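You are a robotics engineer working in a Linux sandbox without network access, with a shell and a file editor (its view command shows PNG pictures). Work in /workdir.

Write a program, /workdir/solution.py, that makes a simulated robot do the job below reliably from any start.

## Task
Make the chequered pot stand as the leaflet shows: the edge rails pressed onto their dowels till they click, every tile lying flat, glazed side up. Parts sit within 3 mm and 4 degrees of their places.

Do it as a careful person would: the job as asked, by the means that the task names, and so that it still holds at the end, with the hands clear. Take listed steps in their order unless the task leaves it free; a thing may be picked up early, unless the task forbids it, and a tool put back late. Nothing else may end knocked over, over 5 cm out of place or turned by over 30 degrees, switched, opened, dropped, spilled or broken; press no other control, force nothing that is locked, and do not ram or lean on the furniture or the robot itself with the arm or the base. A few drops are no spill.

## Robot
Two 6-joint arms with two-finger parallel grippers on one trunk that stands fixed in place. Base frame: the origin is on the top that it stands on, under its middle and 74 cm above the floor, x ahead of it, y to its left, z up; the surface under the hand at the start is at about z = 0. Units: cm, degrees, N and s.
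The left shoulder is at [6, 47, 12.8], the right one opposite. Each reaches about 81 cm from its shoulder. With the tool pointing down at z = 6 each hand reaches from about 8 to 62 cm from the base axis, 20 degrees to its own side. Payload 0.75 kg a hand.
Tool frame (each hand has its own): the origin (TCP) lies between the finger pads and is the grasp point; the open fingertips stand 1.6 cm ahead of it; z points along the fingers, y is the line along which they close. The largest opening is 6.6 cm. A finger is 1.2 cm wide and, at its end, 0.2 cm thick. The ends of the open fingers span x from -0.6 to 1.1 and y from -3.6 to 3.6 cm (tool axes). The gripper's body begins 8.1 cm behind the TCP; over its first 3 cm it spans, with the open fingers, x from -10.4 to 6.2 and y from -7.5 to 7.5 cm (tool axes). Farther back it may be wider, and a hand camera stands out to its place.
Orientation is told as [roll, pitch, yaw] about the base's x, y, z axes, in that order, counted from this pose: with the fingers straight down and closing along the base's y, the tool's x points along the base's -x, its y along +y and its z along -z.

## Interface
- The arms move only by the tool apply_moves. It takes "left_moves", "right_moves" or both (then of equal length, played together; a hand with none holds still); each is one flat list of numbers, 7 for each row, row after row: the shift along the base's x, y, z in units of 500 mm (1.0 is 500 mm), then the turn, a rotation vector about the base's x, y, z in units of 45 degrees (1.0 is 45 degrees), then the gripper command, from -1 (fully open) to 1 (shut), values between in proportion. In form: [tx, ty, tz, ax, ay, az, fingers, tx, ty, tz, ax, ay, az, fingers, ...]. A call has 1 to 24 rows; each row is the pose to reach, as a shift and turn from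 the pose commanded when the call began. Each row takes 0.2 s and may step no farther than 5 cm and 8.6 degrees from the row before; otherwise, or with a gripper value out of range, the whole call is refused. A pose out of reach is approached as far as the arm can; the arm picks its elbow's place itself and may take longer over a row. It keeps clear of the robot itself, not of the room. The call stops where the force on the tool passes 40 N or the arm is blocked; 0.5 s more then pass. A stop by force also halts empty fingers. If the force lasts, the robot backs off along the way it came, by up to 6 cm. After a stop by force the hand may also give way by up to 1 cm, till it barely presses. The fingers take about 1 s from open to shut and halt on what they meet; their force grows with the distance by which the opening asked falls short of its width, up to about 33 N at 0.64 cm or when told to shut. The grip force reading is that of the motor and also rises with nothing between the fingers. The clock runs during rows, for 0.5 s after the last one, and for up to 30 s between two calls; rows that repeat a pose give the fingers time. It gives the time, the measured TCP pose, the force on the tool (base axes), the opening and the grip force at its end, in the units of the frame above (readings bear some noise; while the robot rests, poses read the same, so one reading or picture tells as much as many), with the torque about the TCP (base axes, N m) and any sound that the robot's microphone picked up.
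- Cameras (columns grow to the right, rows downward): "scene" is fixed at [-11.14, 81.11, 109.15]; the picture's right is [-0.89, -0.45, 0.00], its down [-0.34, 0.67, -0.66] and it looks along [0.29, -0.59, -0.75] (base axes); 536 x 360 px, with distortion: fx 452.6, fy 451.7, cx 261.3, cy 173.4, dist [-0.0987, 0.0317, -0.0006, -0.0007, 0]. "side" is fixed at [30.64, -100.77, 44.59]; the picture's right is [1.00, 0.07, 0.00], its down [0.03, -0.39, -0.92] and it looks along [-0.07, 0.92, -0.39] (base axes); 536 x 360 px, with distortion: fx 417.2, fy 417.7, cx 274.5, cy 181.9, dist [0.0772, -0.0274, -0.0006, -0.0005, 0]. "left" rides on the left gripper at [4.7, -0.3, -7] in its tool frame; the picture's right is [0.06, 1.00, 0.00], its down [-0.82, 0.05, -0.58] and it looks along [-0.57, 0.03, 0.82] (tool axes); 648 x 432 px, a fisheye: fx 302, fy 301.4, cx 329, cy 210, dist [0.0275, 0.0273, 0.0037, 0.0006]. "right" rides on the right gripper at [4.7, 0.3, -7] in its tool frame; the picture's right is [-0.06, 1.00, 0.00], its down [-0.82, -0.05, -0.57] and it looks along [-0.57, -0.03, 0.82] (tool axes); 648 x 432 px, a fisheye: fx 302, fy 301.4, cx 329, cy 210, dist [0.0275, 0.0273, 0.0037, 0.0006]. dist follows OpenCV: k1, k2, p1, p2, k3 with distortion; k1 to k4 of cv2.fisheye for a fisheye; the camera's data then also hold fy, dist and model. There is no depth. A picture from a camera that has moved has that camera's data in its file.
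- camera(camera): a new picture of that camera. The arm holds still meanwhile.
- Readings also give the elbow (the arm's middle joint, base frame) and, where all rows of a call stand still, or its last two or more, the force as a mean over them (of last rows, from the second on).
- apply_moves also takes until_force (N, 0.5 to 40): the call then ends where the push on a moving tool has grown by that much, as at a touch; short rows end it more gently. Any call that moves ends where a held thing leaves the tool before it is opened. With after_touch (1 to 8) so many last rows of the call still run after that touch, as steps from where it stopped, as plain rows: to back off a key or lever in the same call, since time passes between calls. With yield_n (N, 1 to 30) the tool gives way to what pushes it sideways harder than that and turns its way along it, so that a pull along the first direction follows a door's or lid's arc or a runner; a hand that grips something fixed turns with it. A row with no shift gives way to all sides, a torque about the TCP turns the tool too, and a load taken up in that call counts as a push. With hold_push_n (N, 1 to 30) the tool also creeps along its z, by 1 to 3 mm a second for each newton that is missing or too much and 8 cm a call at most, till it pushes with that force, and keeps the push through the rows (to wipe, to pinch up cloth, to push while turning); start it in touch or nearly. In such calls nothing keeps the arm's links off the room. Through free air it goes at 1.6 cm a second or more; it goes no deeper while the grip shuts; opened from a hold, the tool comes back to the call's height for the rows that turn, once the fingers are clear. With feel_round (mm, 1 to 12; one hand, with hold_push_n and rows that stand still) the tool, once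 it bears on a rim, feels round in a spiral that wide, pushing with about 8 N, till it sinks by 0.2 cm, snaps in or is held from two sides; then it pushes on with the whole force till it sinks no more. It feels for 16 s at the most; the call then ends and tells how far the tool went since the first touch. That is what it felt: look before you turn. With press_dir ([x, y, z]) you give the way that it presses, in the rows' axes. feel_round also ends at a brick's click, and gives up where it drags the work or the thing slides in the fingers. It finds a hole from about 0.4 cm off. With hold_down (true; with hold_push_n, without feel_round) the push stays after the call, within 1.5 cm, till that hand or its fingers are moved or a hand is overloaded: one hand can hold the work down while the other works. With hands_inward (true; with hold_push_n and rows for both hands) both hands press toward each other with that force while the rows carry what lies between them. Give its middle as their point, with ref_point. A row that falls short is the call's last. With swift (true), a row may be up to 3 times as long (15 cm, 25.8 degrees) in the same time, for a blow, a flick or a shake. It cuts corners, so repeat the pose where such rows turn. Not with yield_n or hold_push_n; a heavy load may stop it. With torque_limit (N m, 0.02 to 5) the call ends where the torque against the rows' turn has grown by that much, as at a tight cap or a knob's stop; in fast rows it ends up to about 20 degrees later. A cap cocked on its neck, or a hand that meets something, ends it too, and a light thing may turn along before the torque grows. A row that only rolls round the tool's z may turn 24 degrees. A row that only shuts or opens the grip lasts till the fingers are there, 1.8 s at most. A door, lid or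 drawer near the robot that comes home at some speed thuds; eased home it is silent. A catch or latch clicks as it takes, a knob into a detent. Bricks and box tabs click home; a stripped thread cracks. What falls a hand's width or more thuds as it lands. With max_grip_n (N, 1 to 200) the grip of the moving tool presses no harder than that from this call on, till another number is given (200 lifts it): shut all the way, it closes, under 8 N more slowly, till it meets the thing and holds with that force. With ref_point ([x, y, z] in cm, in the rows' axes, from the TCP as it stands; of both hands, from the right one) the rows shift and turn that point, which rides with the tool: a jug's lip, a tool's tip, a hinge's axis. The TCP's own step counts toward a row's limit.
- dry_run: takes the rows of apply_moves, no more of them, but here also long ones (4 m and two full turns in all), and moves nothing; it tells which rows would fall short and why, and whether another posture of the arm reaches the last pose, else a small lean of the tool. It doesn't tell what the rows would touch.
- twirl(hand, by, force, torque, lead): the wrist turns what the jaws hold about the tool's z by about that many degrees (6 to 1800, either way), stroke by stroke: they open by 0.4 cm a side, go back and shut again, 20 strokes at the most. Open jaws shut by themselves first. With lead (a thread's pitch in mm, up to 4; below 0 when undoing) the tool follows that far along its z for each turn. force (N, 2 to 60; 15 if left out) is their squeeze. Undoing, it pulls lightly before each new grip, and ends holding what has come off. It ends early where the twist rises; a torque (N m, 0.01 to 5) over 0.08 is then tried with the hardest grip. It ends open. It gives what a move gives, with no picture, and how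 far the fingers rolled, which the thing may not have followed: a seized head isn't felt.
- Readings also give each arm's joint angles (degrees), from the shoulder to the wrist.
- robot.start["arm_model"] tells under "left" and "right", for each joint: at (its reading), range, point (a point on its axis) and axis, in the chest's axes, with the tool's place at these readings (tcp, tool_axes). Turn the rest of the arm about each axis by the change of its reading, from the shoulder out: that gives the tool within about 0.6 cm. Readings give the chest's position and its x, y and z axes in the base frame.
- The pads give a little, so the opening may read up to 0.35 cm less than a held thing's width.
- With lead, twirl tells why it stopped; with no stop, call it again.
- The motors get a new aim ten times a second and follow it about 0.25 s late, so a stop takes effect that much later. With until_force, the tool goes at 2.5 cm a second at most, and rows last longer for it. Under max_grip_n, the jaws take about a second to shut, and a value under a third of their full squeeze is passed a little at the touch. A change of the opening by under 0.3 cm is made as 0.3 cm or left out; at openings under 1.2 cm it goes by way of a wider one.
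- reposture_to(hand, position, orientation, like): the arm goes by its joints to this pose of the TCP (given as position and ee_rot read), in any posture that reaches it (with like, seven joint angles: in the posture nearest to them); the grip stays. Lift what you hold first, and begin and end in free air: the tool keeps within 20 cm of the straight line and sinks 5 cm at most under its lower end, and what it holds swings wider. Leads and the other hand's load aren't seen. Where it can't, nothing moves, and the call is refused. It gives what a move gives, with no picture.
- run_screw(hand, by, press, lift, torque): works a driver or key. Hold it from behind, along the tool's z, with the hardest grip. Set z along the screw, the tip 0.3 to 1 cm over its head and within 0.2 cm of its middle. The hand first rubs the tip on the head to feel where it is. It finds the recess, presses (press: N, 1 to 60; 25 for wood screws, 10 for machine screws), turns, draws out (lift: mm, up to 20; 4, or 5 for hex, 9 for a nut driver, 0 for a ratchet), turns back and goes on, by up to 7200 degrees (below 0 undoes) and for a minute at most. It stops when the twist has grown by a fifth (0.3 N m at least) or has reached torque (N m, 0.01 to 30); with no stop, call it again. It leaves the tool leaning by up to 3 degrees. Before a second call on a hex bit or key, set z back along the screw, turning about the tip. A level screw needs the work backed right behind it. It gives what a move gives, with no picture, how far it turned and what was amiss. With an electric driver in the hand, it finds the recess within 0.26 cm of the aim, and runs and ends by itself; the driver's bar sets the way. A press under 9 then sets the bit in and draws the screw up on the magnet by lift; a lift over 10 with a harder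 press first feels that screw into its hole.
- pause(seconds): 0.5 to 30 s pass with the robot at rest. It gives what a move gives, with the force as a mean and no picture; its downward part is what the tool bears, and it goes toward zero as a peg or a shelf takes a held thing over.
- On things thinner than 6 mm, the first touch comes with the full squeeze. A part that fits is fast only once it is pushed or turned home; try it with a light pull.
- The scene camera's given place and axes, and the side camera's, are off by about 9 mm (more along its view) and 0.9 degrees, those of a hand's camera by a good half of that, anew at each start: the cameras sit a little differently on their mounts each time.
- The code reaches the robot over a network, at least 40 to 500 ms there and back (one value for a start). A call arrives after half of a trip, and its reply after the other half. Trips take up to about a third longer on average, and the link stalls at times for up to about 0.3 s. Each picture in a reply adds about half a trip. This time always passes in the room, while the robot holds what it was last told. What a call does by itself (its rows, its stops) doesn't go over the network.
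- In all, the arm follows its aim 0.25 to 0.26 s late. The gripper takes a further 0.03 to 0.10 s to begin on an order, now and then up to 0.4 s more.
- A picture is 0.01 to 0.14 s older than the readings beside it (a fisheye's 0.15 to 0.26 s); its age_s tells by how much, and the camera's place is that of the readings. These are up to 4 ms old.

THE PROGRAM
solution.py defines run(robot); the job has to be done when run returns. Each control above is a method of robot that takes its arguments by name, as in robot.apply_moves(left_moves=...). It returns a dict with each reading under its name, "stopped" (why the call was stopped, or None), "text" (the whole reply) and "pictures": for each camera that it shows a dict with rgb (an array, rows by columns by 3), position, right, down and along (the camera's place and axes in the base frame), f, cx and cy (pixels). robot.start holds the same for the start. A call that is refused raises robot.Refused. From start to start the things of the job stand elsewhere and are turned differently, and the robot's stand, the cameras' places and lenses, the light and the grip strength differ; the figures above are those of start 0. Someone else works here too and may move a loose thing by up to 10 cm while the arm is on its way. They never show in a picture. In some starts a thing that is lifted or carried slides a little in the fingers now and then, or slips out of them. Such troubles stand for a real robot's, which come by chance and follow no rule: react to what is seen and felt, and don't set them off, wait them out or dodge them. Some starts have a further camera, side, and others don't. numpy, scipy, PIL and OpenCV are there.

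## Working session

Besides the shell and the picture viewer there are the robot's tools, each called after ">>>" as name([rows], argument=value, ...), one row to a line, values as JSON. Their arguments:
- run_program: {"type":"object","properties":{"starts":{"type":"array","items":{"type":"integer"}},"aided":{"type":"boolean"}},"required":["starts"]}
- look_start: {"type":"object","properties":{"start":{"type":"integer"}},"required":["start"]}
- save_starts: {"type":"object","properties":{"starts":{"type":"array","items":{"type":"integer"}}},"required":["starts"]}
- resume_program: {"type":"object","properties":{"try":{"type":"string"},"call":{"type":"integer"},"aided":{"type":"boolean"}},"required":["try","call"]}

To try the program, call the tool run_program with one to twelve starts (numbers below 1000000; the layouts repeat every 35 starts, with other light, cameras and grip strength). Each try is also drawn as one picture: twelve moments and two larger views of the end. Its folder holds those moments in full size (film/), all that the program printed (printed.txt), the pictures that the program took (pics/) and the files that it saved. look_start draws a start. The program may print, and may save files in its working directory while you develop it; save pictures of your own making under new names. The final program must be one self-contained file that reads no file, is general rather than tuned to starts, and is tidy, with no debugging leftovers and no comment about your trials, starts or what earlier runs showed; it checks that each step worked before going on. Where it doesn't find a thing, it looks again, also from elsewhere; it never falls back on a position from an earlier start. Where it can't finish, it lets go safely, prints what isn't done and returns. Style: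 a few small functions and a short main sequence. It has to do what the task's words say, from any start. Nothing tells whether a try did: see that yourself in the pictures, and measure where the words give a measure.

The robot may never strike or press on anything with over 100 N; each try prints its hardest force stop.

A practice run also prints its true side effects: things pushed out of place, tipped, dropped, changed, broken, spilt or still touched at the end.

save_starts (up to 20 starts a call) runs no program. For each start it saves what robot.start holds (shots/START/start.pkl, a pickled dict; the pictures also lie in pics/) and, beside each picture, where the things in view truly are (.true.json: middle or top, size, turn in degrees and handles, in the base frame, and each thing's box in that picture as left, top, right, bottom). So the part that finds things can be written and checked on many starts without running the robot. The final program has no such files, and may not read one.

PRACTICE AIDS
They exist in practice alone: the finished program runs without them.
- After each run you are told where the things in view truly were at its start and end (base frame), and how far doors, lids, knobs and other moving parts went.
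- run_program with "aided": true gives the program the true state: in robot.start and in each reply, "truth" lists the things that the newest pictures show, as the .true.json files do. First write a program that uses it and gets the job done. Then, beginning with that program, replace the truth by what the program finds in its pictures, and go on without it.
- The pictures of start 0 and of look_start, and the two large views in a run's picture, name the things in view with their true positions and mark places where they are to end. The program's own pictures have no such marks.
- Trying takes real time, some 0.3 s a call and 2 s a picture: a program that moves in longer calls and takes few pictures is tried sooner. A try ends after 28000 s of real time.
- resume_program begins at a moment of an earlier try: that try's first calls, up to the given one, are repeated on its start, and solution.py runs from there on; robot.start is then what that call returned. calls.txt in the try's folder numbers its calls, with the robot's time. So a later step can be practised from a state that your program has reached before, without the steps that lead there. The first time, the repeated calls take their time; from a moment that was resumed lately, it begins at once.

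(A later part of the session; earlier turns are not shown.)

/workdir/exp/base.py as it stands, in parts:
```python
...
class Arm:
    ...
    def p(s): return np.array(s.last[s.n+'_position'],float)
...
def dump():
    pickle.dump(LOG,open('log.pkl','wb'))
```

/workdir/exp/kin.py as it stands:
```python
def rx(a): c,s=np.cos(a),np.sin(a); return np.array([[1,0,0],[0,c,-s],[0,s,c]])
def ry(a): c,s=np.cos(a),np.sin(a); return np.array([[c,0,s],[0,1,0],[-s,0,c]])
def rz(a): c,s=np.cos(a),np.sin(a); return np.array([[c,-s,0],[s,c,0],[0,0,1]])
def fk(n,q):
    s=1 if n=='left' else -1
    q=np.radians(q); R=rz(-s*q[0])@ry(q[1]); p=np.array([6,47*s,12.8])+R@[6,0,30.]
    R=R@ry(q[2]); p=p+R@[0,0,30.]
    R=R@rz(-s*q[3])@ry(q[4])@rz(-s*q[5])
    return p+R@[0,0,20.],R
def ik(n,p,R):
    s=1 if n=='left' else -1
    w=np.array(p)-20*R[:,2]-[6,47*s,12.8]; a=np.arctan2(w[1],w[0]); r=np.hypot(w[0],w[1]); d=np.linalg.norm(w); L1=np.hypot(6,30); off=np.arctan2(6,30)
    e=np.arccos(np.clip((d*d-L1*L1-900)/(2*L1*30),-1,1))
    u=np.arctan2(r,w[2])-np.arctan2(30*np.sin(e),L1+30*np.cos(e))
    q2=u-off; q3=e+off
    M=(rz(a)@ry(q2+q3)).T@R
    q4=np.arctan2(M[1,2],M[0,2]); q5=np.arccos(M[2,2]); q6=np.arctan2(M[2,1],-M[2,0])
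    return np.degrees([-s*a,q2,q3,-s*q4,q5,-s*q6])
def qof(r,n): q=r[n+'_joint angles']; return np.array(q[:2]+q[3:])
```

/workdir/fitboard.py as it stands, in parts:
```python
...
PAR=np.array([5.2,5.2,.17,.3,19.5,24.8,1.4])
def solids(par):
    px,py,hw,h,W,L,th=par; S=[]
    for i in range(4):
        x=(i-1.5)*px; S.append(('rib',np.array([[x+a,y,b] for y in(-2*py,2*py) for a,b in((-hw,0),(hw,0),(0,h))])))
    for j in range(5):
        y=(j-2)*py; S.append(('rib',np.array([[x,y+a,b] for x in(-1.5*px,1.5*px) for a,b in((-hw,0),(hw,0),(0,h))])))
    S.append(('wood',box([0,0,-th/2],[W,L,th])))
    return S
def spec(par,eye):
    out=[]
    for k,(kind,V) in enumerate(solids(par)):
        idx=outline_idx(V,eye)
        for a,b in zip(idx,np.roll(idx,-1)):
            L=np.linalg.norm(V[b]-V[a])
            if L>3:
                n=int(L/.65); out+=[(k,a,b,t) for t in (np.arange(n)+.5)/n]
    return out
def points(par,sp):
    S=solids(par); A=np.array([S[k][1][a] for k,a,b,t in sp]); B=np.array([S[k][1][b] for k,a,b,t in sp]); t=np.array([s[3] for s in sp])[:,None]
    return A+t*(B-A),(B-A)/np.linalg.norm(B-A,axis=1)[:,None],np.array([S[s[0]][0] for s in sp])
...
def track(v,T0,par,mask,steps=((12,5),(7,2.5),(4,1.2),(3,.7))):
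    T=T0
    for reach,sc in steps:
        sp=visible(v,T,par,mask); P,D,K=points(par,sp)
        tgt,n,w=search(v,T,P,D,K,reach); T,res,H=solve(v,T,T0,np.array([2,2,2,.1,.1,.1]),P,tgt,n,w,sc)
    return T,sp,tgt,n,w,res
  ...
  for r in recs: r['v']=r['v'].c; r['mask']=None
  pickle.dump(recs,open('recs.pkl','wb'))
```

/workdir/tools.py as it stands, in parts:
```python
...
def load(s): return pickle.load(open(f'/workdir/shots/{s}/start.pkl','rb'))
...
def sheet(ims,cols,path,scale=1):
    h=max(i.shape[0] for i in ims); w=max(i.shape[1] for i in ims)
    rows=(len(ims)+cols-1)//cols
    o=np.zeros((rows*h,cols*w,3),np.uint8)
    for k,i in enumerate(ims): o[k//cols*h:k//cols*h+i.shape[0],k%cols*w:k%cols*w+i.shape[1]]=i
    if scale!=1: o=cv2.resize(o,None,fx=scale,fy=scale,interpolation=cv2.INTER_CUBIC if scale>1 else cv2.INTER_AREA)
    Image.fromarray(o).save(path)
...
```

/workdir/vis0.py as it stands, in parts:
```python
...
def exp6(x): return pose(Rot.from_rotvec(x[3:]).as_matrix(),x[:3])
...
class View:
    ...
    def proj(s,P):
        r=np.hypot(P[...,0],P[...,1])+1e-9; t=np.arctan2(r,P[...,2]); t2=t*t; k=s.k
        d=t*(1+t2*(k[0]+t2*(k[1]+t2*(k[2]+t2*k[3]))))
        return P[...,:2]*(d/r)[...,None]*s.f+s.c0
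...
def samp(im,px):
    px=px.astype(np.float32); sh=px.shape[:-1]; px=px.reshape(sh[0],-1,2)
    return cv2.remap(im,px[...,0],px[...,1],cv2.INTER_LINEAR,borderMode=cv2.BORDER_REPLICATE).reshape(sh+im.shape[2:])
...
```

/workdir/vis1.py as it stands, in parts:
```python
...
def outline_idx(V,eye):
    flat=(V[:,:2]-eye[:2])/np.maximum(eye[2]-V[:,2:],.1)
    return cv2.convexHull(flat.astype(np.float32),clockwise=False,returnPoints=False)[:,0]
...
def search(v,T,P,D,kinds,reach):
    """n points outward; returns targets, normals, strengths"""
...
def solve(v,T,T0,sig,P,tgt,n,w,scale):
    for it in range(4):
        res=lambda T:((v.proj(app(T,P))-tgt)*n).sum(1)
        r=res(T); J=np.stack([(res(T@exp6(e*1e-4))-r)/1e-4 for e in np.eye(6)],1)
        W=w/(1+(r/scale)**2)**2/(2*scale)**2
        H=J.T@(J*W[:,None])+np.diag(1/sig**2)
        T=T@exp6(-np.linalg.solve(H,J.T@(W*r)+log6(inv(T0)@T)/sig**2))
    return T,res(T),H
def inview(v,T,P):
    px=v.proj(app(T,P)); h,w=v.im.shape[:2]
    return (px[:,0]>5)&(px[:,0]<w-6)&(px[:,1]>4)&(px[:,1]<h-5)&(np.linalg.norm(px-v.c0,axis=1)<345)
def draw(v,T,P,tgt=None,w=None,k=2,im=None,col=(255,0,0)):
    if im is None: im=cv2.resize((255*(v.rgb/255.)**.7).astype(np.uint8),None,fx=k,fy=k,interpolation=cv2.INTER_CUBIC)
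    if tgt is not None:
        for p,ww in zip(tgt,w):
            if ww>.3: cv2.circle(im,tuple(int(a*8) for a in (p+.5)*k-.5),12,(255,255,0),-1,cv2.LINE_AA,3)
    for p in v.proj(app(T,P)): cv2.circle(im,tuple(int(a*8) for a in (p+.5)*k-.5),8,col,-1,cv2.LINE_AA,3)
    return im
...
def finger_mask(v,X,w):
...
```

View /workdir/v/a.png

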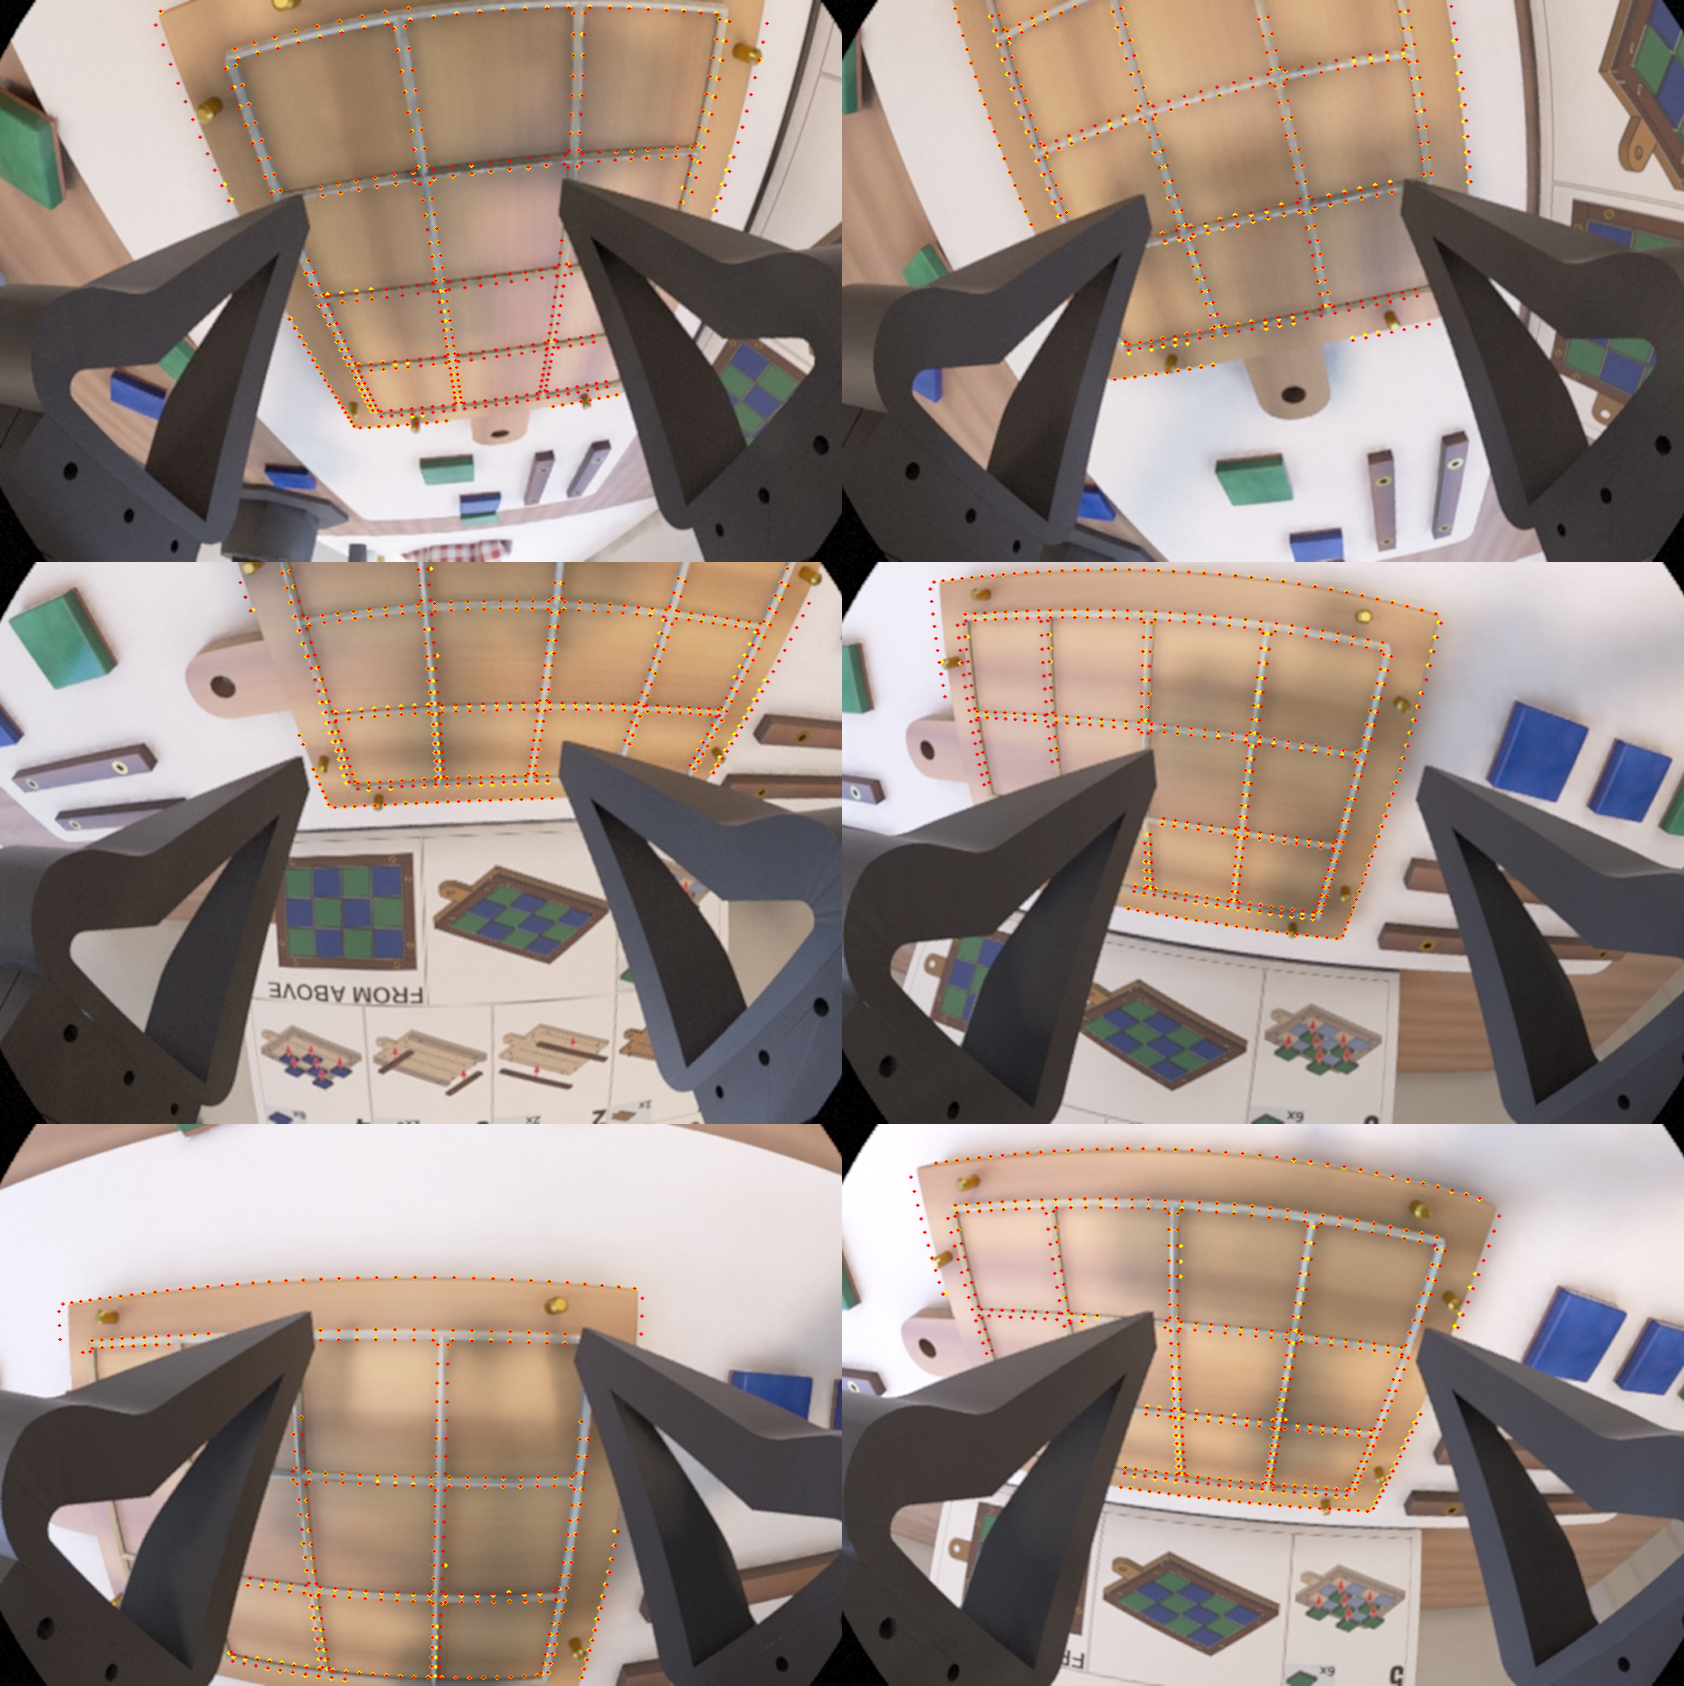

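```bash
cd /workdir; cat > ba.py <<'E'
from fitboard import *
recs=pickle.load(open('recs.pkl','rb'))
for r in recs: r['v']=View(r['v']); r['mask']=finger_mask(r['v'],r['X'],6.59)
par=np.array([5.2,5.2,.15,.3,19.2,24.4,1.4]); free=[1,2,3,4,5,6]
use=[r for r in recs if r['tag']=='board']
intr={(st,n):np.zeros(3) for st in (0,1) for n in ('left','right')}; keys=list(intr)
for it in range(6):
    N=len(free)+12; Hs=np.eye(N)/1.**2; Hs[len(free):,len(free):]=np.eye(12)/(3. if it>2 else .001)**2; bs=np.zeros(N); rr=[]
    for r in use:
        v=r['v']; k=keys.index((r['st'],r['n'])); I=intr[keys[k]]; v.f=np.array([302,301.4])+I[0]; v.c0=np.array([329,210.])+I[1:]
        T,sp,tgt,n,w,res=track(v,r['T'],par,r['mask'],((6,2),(4,1.))); r['T']=T; r['score']=np.mean(w*(abs(res)<1.2))
        f=lambda par,T:((v.proj(app(T,points(par,sp)[0]))-tgt)*n).sum(1)
        res=f(par,T); W=w/(1+(res/1.)**2)**2; rr.append(np.median(abs(res[w>.5])))
        Jp=np.stack([(f(par,T@exp6(e*1e-4))-res)/1e-4 for e in np.eye(6)],1)
        Jf=np.zeros((len(res),N))
        for i,j in enumerate(free): Jf[:,i]=(f(par+np.eye(7)[j]*1e-4,T)-res)/1e-4
        px=v.proj(app(T,points(par,sp)[0])); o=len(free)+3*k
        Jf[:,o]=((px-v.c0)/v.f*n).sum(1); Jf[:,o+1:o+3]=n
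        A=Jp.T@(Jp*W[:,None]); B=Jp.T@(Jf*W[:,None]); a=Jp.T@(W*res)
        Hs+=Jf.T@(Jf*W[:,None])-B.T@np.linalg.solve(A,B); bs+=Jf.T@(W*res)-B.T@np.linalg.solve(A,a)
    d=-np.linalg.solve(Hs,bs); par[free]+=d[:len(free)]
    for k,key in enumerate(keys): intr[key]+=d[len(free)+3*k:][:3]
    print(par,np.median(rr),np.mean([r['score'] for r in use]),np.concatenate(list(intr.values())).round(1))
E
time python3 ba.py
```

```text
[ 5.2    5.206  0.148  0.29  19.22  24.409  1.506] 0.3217956075611764 0.65901625 [ 0.  0. -0.  0. -0. -0. -0. -0. -0.  0. -0. -0.]
[ 5.2    5.208  0.148  0.286 19.231 24.411  1.643] 0.3305805723621914 0.66561496 [ 0.  0. -0.  0. -0. -0. -0. -0. -0.  0. -0. -0.]
[ 5.2    5.21   0.147  0.283 19.239 24.411  1.773] 0.3351558053166749 0.6696739 [ 0.  0. -0.  0. -0. -0. -0. -0. -0.  0. -0. -0.]
[ 5.2    5.211  0.147  0.282 19.255 24.433  1.84 ] 0.3334055903043317 0.6720718 [-0.2  0.2 -1.1 -0.9 -0.9 -3.6 -1.4 -1.3 -3.8 -0.6  0.  -2.8]
[ 5.2    5.213  0.147  0.284 19.271 24.449  1.872] 0.3423086897607662 0.67698246 [-0.5  0.4 -2.1 -1.4 -0.9 -5.6 -2.4 -1.9 -5.9 -1.2 -0.  -4.7]
[ 5.2    5.214  0.147  0.286 19.286 24.462  1.881] 0.34457139574022316 0.6815125 [-0.7  0.7 -2.9 -1.8 -1.  -6.8 -3.  -2.2 -7.  -1.6 -0.  -5.7]
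real	0m11.927s
user	0m11.668s
sys	0m0.496s
```

```bash
cd /workdir; python3 - <<'E'
import re
s=open('fitboard.py').read()
a=s.index('def solids'); b=s.index('def spec')
s=s[:a]+'''def solids(par):
    px,py,hw,h,W,L,th,oi,orr,oo,oh=par; S=[]
    sec=lambda k,last:((-hw,0),(hw,0),(0,h)) if 0<k<last else [(a*(1 if k else -1),b) for a,b in ((oi,0),(oo,0),(orr,oh))]
    for i in range(4):
        x=(i-1.5)*px; S.append(('rib',np.array([[x+a,y,b] for y in(-2*py,2*py) for a,b in sec(i,3)])))
    for j in range(5):
        y=(j-2)*py; S.append(('rib',np.array([[x,y+a,b] for x in(-1.5*px,1.5*px) for a,b in sec(j,4)])))
    S.append(('wood',box([0,0,-th/2],[W,L,th])))
    return S
'''+s[b:]
open('fitboard.py','w').write(s)
s=open('ba.py').read()
s=s.replace('par=np.array([5.2,5.2,.15,.3,19.2,24.4,1.4]); free=[1,2,3,4,5,6]','par=np.array([5.3,5.3,.15,.3,19.55,24.85,1.8,-.15,0,.1,.3]); free=list(range(2,11))\nfor r in recs: r["T"][:3,3]*=1.018').replace('np.eye(7)','np.eye(11)').replace('range(6):','range(10):').replace('it>2','it>6').replace('(res/1.)','(res/1.5)')
s+='''
    if it==6:
        PARF=par.copy(); ims=[]
        for r in [use[i] for i in (1,4,30,31,60,90)]:
            T,sp,tgt,n,w,res=track(r['v'],r['T'],par,r['mask'],((3,.7),)); ims.append(draw(r['v'],T,points(par,sp)[0],tgt,w,k=3)[0:600,500:1400])
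        sheet(ims,2,'v/a.png')
        out=[]
        for r in recs:
            r['v'].f=np.array([302,301.4]); r['v'].c0=np.array([329,210.])
            T,sp,tgt,n,w,res=track(r['v'],r['T'],par,r['mask'],((6,2),(4,1.),(3,1))); out.append({**r,'T':T,'v':r['v'].c,'mask':None,'score':np.mean(w*(abs(res)<1.2))})
        pickle.dump(out,open('recs2.pkl','wb'))
'''
open('ba.py','w').write(s)
E
time python3 ba.py
```

```text
[ 5.3    5.3    0.145  0.291 19.613 24.853  1.84  -0.163 -0.003  0.121  0.313] 0.39851982725054913 0.6617736 [ 0.  0. -0.  0. -0. -0. -0. -0. -0. -0. -0. -0.]
[ 5.3    5.3    0.142  0.29  19.646 24.852  1.844 -0.171 -0.012  0.128  0.33 ] 0.3680720136119245 0.6836026 [ 0.  0. -0.  0. -0. -0. -0. -0. -0. -0. -0. -0.]
[ 5.3    5.3    0.141  0.293 19.666 24.853  1.823 -0.175 -0.021  0.129  0.346] 0.3651112288029326 0.68959075 [ 0.  0. -0.  0. -0. -0. -0. -0. -0. -0. -0. -0.]
[ 5.3    5.3    0.14   0.297 19.679 24.855  1.793 -0.178 -0.026  0.129  0.356] 0.37287933602918233 0.6944473 [ 0.  0. -0.  0. -0. -0. -0. -0. -0. -0. -0. -0.]
[ 5.3    5.3    0.139  0.3   19.687 24.858  1.77  -0.179 -0.028  0.129  0.362] 0.3818090226573154 0.69783205 [ 0.  0. -0. -0. -0. -0. -0. -0. -0. -0. -0. -0.]
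[ 5.3    5.3    0.138  0.304 19.692 24.86   1.751 -0.181 -0.029  0.128  0.366] 0.3825183876524827 0.69989 [ 0.  0. -0. -0. -0. -0. -0. -0. -0. -0. -0. -0.]
[ 5.3    5.3    0.138  0.306 19.695 24.862  1.739 -0.181 -0.029  0.127  0.369] 0.3816607975545372 0.7004689 [ 0.  0. -0. -0. -0. -0. -0. -0. -0. -0. -0. -0.]
[ 5.3    5.3    0.138  0.3   19.722 24.909  1.677 -0.178 -0.025  0.13   0.375] 0.38183720521928033 0.7007654 [-1.1  0.5 -3.1 -2.1 -0.2 -6.1 -2.7 -0.8 -6.4 -2.2  0.7 -5.6]
[ 5.3    5.3    0.139  0.301 19.748 24.948  1.635 -0.176 -0.023  0.133  0.383] 0.3830794057816003 0.705877 [-2.3  0.7 -5.6 -3.6 -0.2 -9.8 -4.1 -1.  -9.9 -4.   1.  -9.1]
[ 5.3    5.3    0.138  0.298 19.763 24.968  1.605 -0.176 -0.019  0.134  0.383] 0.38238226490338084 0.7122867 [ -3.2   0.7  -7.1  -4.4   0.  -11.8  -5.1  -0.9 -11.2  -5.2   1.1 -11.2]
real	0m27.184s
user	0m26.749s
sys	0m0.740s
```

View /workdir/v/a.png

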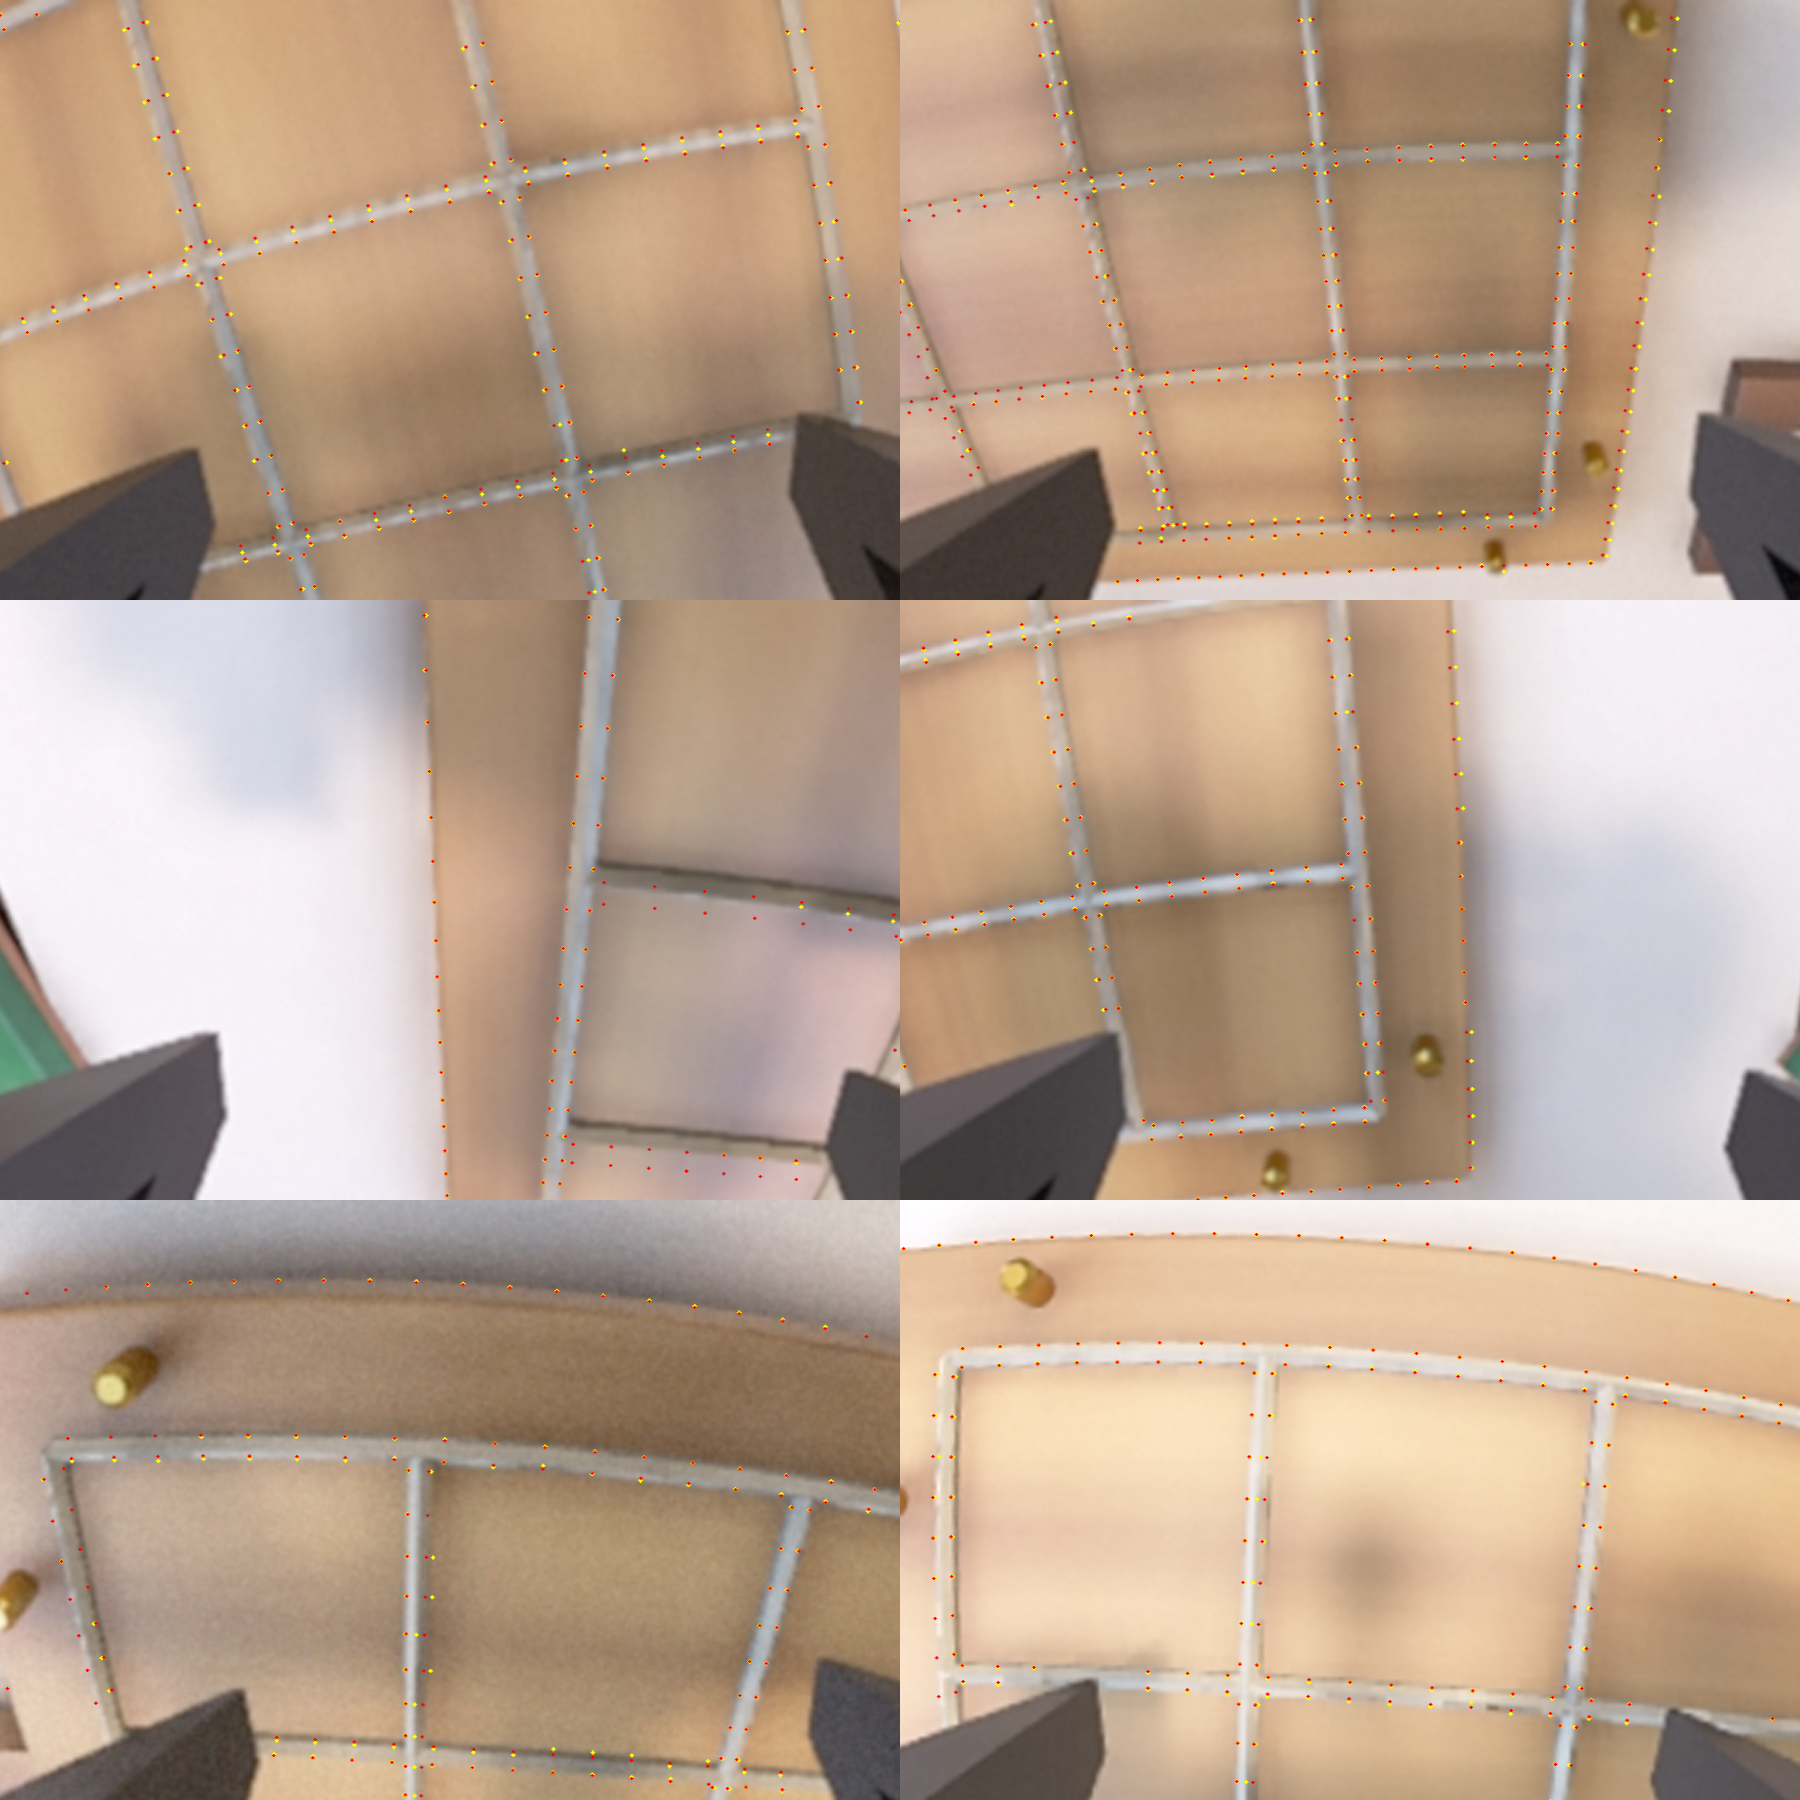

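```bash
cd /workdir; cat > ba2.py <<'E'
import fitboard
from fitboard import *
recs=pickle.load(open('recs2.pkl','rb'))
for r in recs: r['v']=View(r['v']); r['mask']=finger_mask(r['v'],r['X'],6.59)
par=np.array([5.3,5.3,.14,.3,19.6,24.85,1.8,-.14,0,.14,.3]); free=[2,4,5,6,7,9]
vis_all=fitboard.visible
def visible(v,T,par,mask):
    sp=vis_all(v,T,par,mask); P,D,K=points(par,sp); e=inv(T)[:3,3]-P
    sl=abs(e[:,0]*D[:,1]-e[:,1]*D[:,0])/e[:,2]
    return [s for s,k,a in zip(sp,K,sl) if k!='rib' or a<.42]
fitboard.visible=visible
use=[r for r in recs if r['tag']=='board']
for it in range(6):
    N=len(free); Hs=np.eye(N); bs=np.zeros(N); rr=[]
    for r in use:
        v=r['v']
        T,sp,tgt,n,w,res=track(v,r['T'],par,r['mask'],((8,4),(5,2),(4,1.))); r['T']=T; r['score']=np.mean(w*(abs(res)<1.2))
        f=lambda par,T:((v.proj(app(T,points(par,sp)[0]))-tgt)*n).sum(1)
        res=f(par,T); W=w/(1+(res/1.5)**2)**2; rr.append(np.median(abs(res[w>.5])))
        Jp=np.stack([(f(par,T@exp6(e*1e-4))-res)/1e-4 for e in np.eye(6)],1)
        Jf=np.stack([(f(par+np.eye(11)[j]*1e-4,T)-res)/1e-4 for j in free],1)
        A=Jp.T@(Jp*W[:,None])+np.eye(6); B=Jp.T@(Jf*W[:,None]); a=Jp.T@(W*res)
        Hs+=Jf.T@(Jf*W[:,None])-B.T@np.linalg.solve(A,B); bs+=Jf.T@(W*res)-B.T@np.linalg.solve(A,a)
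    par[free]-=np.linalg.solve(Hs,bs)
    print(par,np.median(rr),np.mean([r['score'] for r in use]))
# profile against viewing slope
outs=[]
for which in ('inner','outer'):
  acc=np.zeros((60,161,3)); cnt=np.zeros(60)
  for r in use:
    if r['score']<.75: continue
    v=r['v']; T=r['T']; eye=inv(T)[:3,3]
    for ax,lines,ts in ((0,(np.arange(4)-1.5)*5.3,np.arange(-9,9,.53)),(1,(np.arange(5)-2)*5.3,np.arange(-7,7,.53))):
      for k,c in enumerate(lines):
        if (k in (0,len(lines)-1))!=(which=='outer'): continue
        sg=1 if c>=0 else -1
        for t in ts:
            P=np.zeros((161,3)); P[:,ax]=c+sg*np.linspace(-.8,.8,161); P[:,1-ax]=t
            if np.linalg.norm(P[80]-eye)>19 or not inview(v,T,P[[0,-1]]).all(): continue
            px=v.proj(app(T,P))
            if r['mask'][px[::20,1].astype(int),px[::20,0].astype(int)].any(): continue
            b=int((sg*(P[80,ax]-eye[ax])/eye[2]+1.2)/.04)
            if 0<=b<60: acc[b]+=samp(v.im,px[None])[0]; cnt[b]+=1
  im=acc/np.maximum(cnt,1)[:,None,None]; im=np.clip((im-im[:,[0,-1]].mean((1,2))[:,None,None])*2+140,0,255).astype(np.uint8)
  im=cv2.resize(im,(805,720),interpolation=cv2.INTER_NEAREST)
  for x in range(0,161,10): cv2.line(im,(x*5+2,0),(x*5+2,15 if x!=80 else 720),(255,0,0),1)
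  for y in range(0,61,5): cv2.putText(im,'%.1f'%(y*.04-1.2),(0,y*12+4),0,.4,(0,0,0),1)
  outs.append(im)
sheet(outs,2,'v/a.png')
E
time python3 ba2.py
```

```text
[ 5.3    5.3    0.14   0.3   19.638 24.845  1.764 -0.168  0.     0.132  0.3  ] 0.34085924037123216 0.80054504
[ 5.3    5.3    0.14   0.3   19.658 24.85   1.774 -0.178  0.     0.127  0.3  ] 0.32391708189136253 0.81444156
[ 5.3    5.3    0.139  0.3   19.67  24.857  1.784 -0.181  0.     0.124  0.3  ] 0.31569354495920676 0.82063544
[ 5.3    5.3    0.139  0.3   19.675 24.862  1.783 -0.183  0.     0.123  0.3  ] 0.31677153095722044 0.8229566
[ 5.3    5.3    0.139  0.3   19.678 24.865  1.78  -0.184  0.     0.122  0.3  ] 0.3108776678825238 0.8259515
[ 5.3    5.3    0.139  0.3   19.681 24.868  1.781 -0.184  0.     0.122  0.3  ] 0.312962938944002 0.82635605
real	0m15.157s
user	0m14.926s
sys	0m0.407s
```

View /workdir/v/a.png

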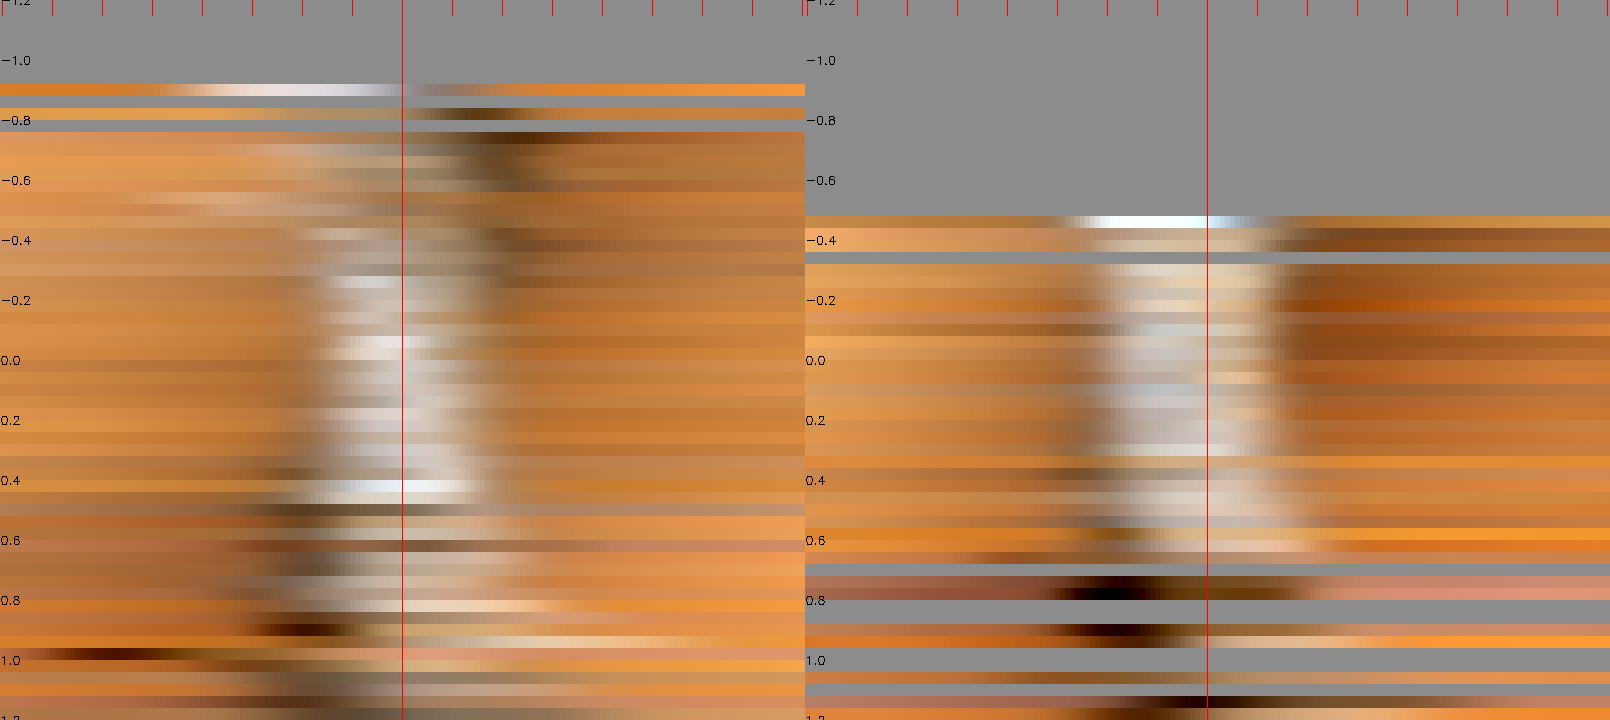

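```bash
cd /workdir; cat > ba3.py <<'E'
import fitboard
from fitboard import *
recs=pickle.load(open('recs2.pkl','rb'))
for r in recs: r['v']=View(r['v']); r['mask']=finger_mask(r['v'],r['X'],6.59)
par=np.array([2.65,7.92,5.3,10.57,.14,.3,19.6,24.8,1.8,0,0]); free=[0,1,2,3,4,6,8,9,10]
def solids(par):
    x1,x2,y1,y2,hw,h,W,L,th,ox,oy=par; S=[]; sec=((-hw,0),(hw,0),(0,h))
    for x in (-x2,-x1,x1,x2): S.append(('rib',np.array([[x+a,y,b] for y in(-y2,y2) for a,b in sec])))
    for y in (-y2,-y1,0,y1,y2): S.append(('rib',np.array([[x,y+a,b] for x in(-x2,x2) for a,b in sec])))
    S.append(('wood',box([ox,oy,-th/2],[W,L,th])))
    return S
fitboard.solids=solids
vis_all=fitboard.visible
def visible(v,T,par,mask):
    sp=vis_all(v,T,par,mask); P,D,K=points(par,sp); e=inv(T)[:3,3]-P
    sl=abs(e[:,0]*D[:,1]-e[:,1]*D[:,0])/e[:,2]
    return [s for s,k,a in zip(sp,K,sl) if k!='rib' or a<.3]
fitboard.visible=visible
use=[r for r in recs if r['tag']=='board']
intr={(st,n):np.zeros(3) for st in (0,1) for n in ('left','right')}; keys=list(intr)
for it in range(16):
    N=len(free)+12; Hs=np.eye(N)/1.**2; Hs[len(free):,len(free):]=np.eye(12)/(3. if it>7 else .001)**2; bs=np.zeros(N); rr=[]
    for r in use:
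        v=r['v']; k=keys.index((r['st'],r['n'])); I=intr[keys[k]]; v.f=np.array([302,301.4])+I[0]; v.c0=np.array([329,210.])+I[1:]
        T,sp,tgt,n,w,res=track(v,r['T'],par,r['mask'],((8,4),(4,1.5))); r['T']=T; r['score']=np.mean(w*(abs(res)<1.2))
        f=lambda par,T:((v.proj(app(T,points(par,sp)[0]))-tgt)*n).sum(1)
        res=f(par,T); W=w/(1+(res/2.)**2)**2; rr.append(np.median(abs(res[w>.5])))
        Jp=np.stack([(f(par,T@exp6(e*1e-4))-res)/1e-4 for e in np.eye(6)],1)
        Jf=np.zeros((len(res),N))
        for i,j in enumerate(free): Jf[:,i]=(f(par+np.eye(11)[j]*1e-4,T)-res)/1e-4
        px=v.proj(app(T,points(par,sp)[0])); o=len(free)+3*k
        Jf[:,o]=((px-v.c0)/v.f*n).sum(1); Jf[:,o+1:o+3]=n
        A=Jp.T@(Jp*W[:,None])+np.eye(6)*.1; B=Jp.T@(Jf*W[:,None]); a=Jp.T@(W*res)
        Hs+=Jf.T@(Jf*W[:,None])-B.T@np.linalg.solve(A,B); bs+=Jf.T@(W*res)-B.T@np.linalg.solve(A,a)
    d=-np.linalg.solve(Hs,bs); par[free]+=d[:len(free)]
    for k,key in enumerate(keys): intr[key]+=d[len(free)+3*k:][:3]
    if it in (3,7,11,15): print(par,np.median(rr),np.mean([r['score'] for r in use]),np.concatenate(list(intr.values())).round(1))
    if it==7:
        out=[]
        for r in recs:
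            T,sp,tgt,n,w,res=track(r['v'],r['T'],par,r['mask'],((8,4),(6,2),(4,1.5),(3,1))); out.append({**r,'T':T,'v':r['v'].c,'mask':None,'score':np.mean(w*(abs(res)<1.2))})
        pickle.dump(out,open('recs3.pkl','wb'))
E
time python3 ba3.py
```

```text
[ 2.632  7.918  5.278 10.516  0.14   0.3   19.546 24.8    1.459 -0.111  0.067] 0.30543139321705337 0.8851821 [-0. -0. -0.  0.  0. -0. -0. -0. -0. -0.  0. -0.]
[ 2.632  7.919  5.278 10.516  0.14   0.3   19.539 24.8    1.398 -0.12   0.068] 0.3072822832069595 0.887243 [-0. -0. -0.  0.  0. -0. -0. -0. -0. -0.  0. -0.]
[ 2.625  7.892  5.262 10.499  0.139  0.3   19.545 24.8    1.286 -0.091  0.066] 0.3105386264322895 0.88865906 [ -4.5  -0.6  -7.5  -3.3   0.2  -8.8  -4.7  -2.   -7.4  -4.9   3.  -11.5]
[ 2.623  7.887  5.26  10.496  0.139  0.3   19.538 24.8    1.375 -0.088  0.064] 0.3059183104010581 0.8925667 [ -4.7  -0.7  -7.7  -3.5   0.3  -9.2  -5.   -2.   -7.7  -5.    3.  -11.4]
real	0m29.122s
user	0m28.645s
sys	0m0.597s
```

```bash
cd /workdir; cat > straight.py <<'E'
from fitboard import *
from scipy.optimize import least_squares
recs=pickle.load(open('recs3.pkl','rb'))
lines={}
for r in recs:
    if r['tag']!='board': continue
    v=View(r['v']); mask=finger_mask(v,r['X'],6.59); T=r['T']; eye=inv(T)[:3,3]
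    V=box([0,0,-.7],[19.55,24.8,1.4]); idx=outline_idx(V,eye)
    for a,b in zip(idx,np.roll(idx,-1)):
        P,D=seg(V[a],V[b],.25,.3)
        if len(P)<20 or V[a,2]<-1: continue
        ok=inview(v,T,P); px=np.clip(v.proj(app(T,P)).astype(int),0,[647,431]); ok&=~mask[px[:,1],px[:,0]]; ok&=~((P[:,1]<-12)&(abs(P[:,0])<3.5))
        if ok.sum()<20: continue
        tgt,n,w=search(v,T,P[ok],D[ok],np.array(['wood']*ok.sum()),6); tgt=tgt[w>.8]
        if len(tgt)>20 and np.linalg.norm(tgt[0]-tgt[-1])>250: lines.setdefault((r['st'],r['n']),[]).append(tgt)
for key,Ls in lines.items():
    def f(x):
        v.f=np.array([302,301.4])+x[0]; v.c0=np.array([329,210.])+x[1:3]; out=[]
        for t in Ls:
            d=v.ray(t); w=np.ones(len(d))
            for i in range(4):
                n=np.linalg.svd(d*w[:,None],full_matrices=False)[2][2]; n*=np.sign(n@np.cross(d[0],d[-1])); e=d@n*v.f[0]; w=1/(1+(e/.5)**2)
            out.append(e)
        return np.concatenate(out)
    s=least_squares(f,[0,0,0],loss='cauchy',f_scale=.4,diff_step=None,x_scale=5)
    print(key,len(Ls),s.x,np.median(abs(f([0,0,0]))),np.median(abs(s.fun)),np.sqrt(np.diag(np.linalg.inv(s.jac.T@s.jac)))*.3)
E
time python3 straight.py; python3 -c "
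from tools import *
for s in (0,1,2,5,9,20):
    r=load(s)
    print([(c,p['f'],p['cx'],p['cy'],p['fy'],p['rgb'].shape) for c,p in r['pictures'].items()][:3])
# image circle
for s in (0,1,2,5):
  for n in ('left','right'):
    im=load(s)['pictures'][n]['rgb'].astype(float).sum(2); pts=[]
    for y in list(range(2,70,4)):
        row=im[y]; a=np.argmax(row>60); b=647-np.argmax(row[::-1]>60)
        pts+=[(a,y),(b,y)]
    print(s,n,pts[:2],pts[20:22])
"
```

```text
(0, 'right') 10 [-2.09   1.395  0.23 ] 0.06416965524741261 0.05612703241432264 [1.467 0.888 1.807]
(0, 'left') 18 [-2.503 -0.435 -1.091] 0.06530134156006069 0.06489380728202333 [0.72  0.655 0.742]
(1, 'right') 12 [-1.528  1.645 -4.742] 0.06982606125305928 0.06248468276203713 [1.255 0.808 1.732]
(1, 'left') 18 [-2.293 -1.565 -1.369] 0.07228645178633405 0.07118799093958646 [0.686 0.93  0.782]
[('scene', 452.6, 261.3, 173.4, 451.7, (360, 536, 3)), ('right', 302.0, 329.0, 210.0, 301.4, (432, 648, 3)), ('left', 302.0, 329.0, 210.0, 301.4, (432, 648, 3))]
[('scene', 452.6, 261.3, 173.4, 451.7, (360, 536, 3)), ('right', 302.0, 329.0, 210.0, 301.4, (432, 648, 3)), ('left', 302.0, 329.0, 210.0, 301.4, (432, 648, 3))]
[('scene', 452.6, 261.3, 173.4, 451.7, (360, 536, 3)), ('right', 302.0, 329.0, 210.0, 301.4, (432, 648, 3)), ('left', 302.0, 329.0, 210.0, 301.4, (432, 648, 3))]
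[('scene', 353.8, 261.3, 173.4, 353.1, (360, 536, 3)), ('right', 302.0, 329.0, 210.0, 301.4, (432, 648, 3)), ('left', 302.0, 329.0, 210.0, 301.4, (432, 648, 3))]
[('scene', 452.6, 261.3, 173.4, 451.7, (360, 536, 3)), ('right', 302.0, 329.0, 210.0, 301.4, (432, 648, 3)), ('left', 302.0, 329.0, 210.0, 301.4, (432, 648, 3))]
[('scene', 452.6, 261.3, 173.4, 451.7, (360, 536, 3)), ('right', 302.0, 329.0, 210.0, 301.4, (432, 648, 3)), ('left', 302.0, 329.0, 210.0, 301.4, (432, 648, 3))]
0 left [(np.int64(25), 2), (np.int64(633), 2)] [(np.int64(1), 42), (np.int64(647), 42)]
0 right [(np.int64(25), 2), (np.int64(633), 2)] [(np.int64(1), 42), (np.int64(647), 42)]
1 left [(np.int64(26), 2), (np.int64(632), 2)] [(np.int64(1), 42), (np.int64(647), 42)]
1 right [(np.int64(25), 2), (np.int64(633), 2)] [(np.int64(1), 42), (np.int64(647), 42)]
2 left [(np.int64(25), 2), (np.int64(632), 2)] [(np.int64(2), 42), (np.int64(647), 42)]
2 right [(np.int64(25), 2), (np.int64(632), 2)] [(np.int64(1), 42), (np.int64(647), 42)]
5 left [(np.int64(26), 2), (np.int64(632), 2)] [(np.int64(2), 42), (np.int64(647), 42)]
5 right [(np.int64(26), 2), (np.int64(633), 2)] [(np.int64(1), 42), (np.int64(647), 42)]
real	0m1.169s
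user	0m1.219s
sys	0m0.112s
```

```bash
cd /workdir; python3 - <<'E'
s=open('ba3.py').read()
s=s.replace('1.8,0,0]); free=[0,1,2,3,4,6,8,9,10]','1.5,0,0,-.1]); free=[0,1,2,3,4,6,8,9,10,11]').replace('ox,oy=par','ox,oy,oz=par').replace('[ox,oy,-th/2]','[ox,oy,oz-th/2]').replace('np.eye(11)','np.eye(12)').replace('np.eye(12)/(3.','np.eye(12)/(3.').replace('recs2','recs3',1).replace("'recs3.pkl','wb'","'recs4.pkl','wb'")
open('ba4.py','w').write(s)
E
time python3 ba4.py
```

```text
[ 2.594  7.798  5.203 10.406  0.138  0.3   19.588 24.8    0.402 -0.011  0.06  -0.317] 0.2448262521739366 0.8973888 [-0. -0.  0.  0. -0. -0.  0. -0. -0.  0. -0. -0.]
[ 2.594  7.798  5.203 10.406  0.138  0.3   19.588 24.8    0.394 -0.011  0.061 -0.316] 0.23828112456213796 0.8953984 [-0. -0.  0.  0. -0. -0.  0. -0.  0.  0. -0. -0.]
[ 2.594  7.796  5.202 10.405  0.138  0.3   19.586 24.8    0.389 -0.01   0.061 -0.32 ] 0.23673848399462818 0.8952735 [-0.1 -0.9  1.1  0.3 -0.8  0.4  0.  -2.   0.3  0.6 -0.3 -0.3]
[ 2.594  7.796  5.202 10.406  0.138  0.3   19.586 24.8    0.38  -0.01   0.062 -0.319] 0.23647449490107844 0.89533204 [-0.2 -0.8  1.   0.4 -0.8  0.5 -0.  -1.9  0.2  0.7 -0.2 -0.3]
real	0m30.485s
user	0m30.019s
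sys	0m0.527s
```

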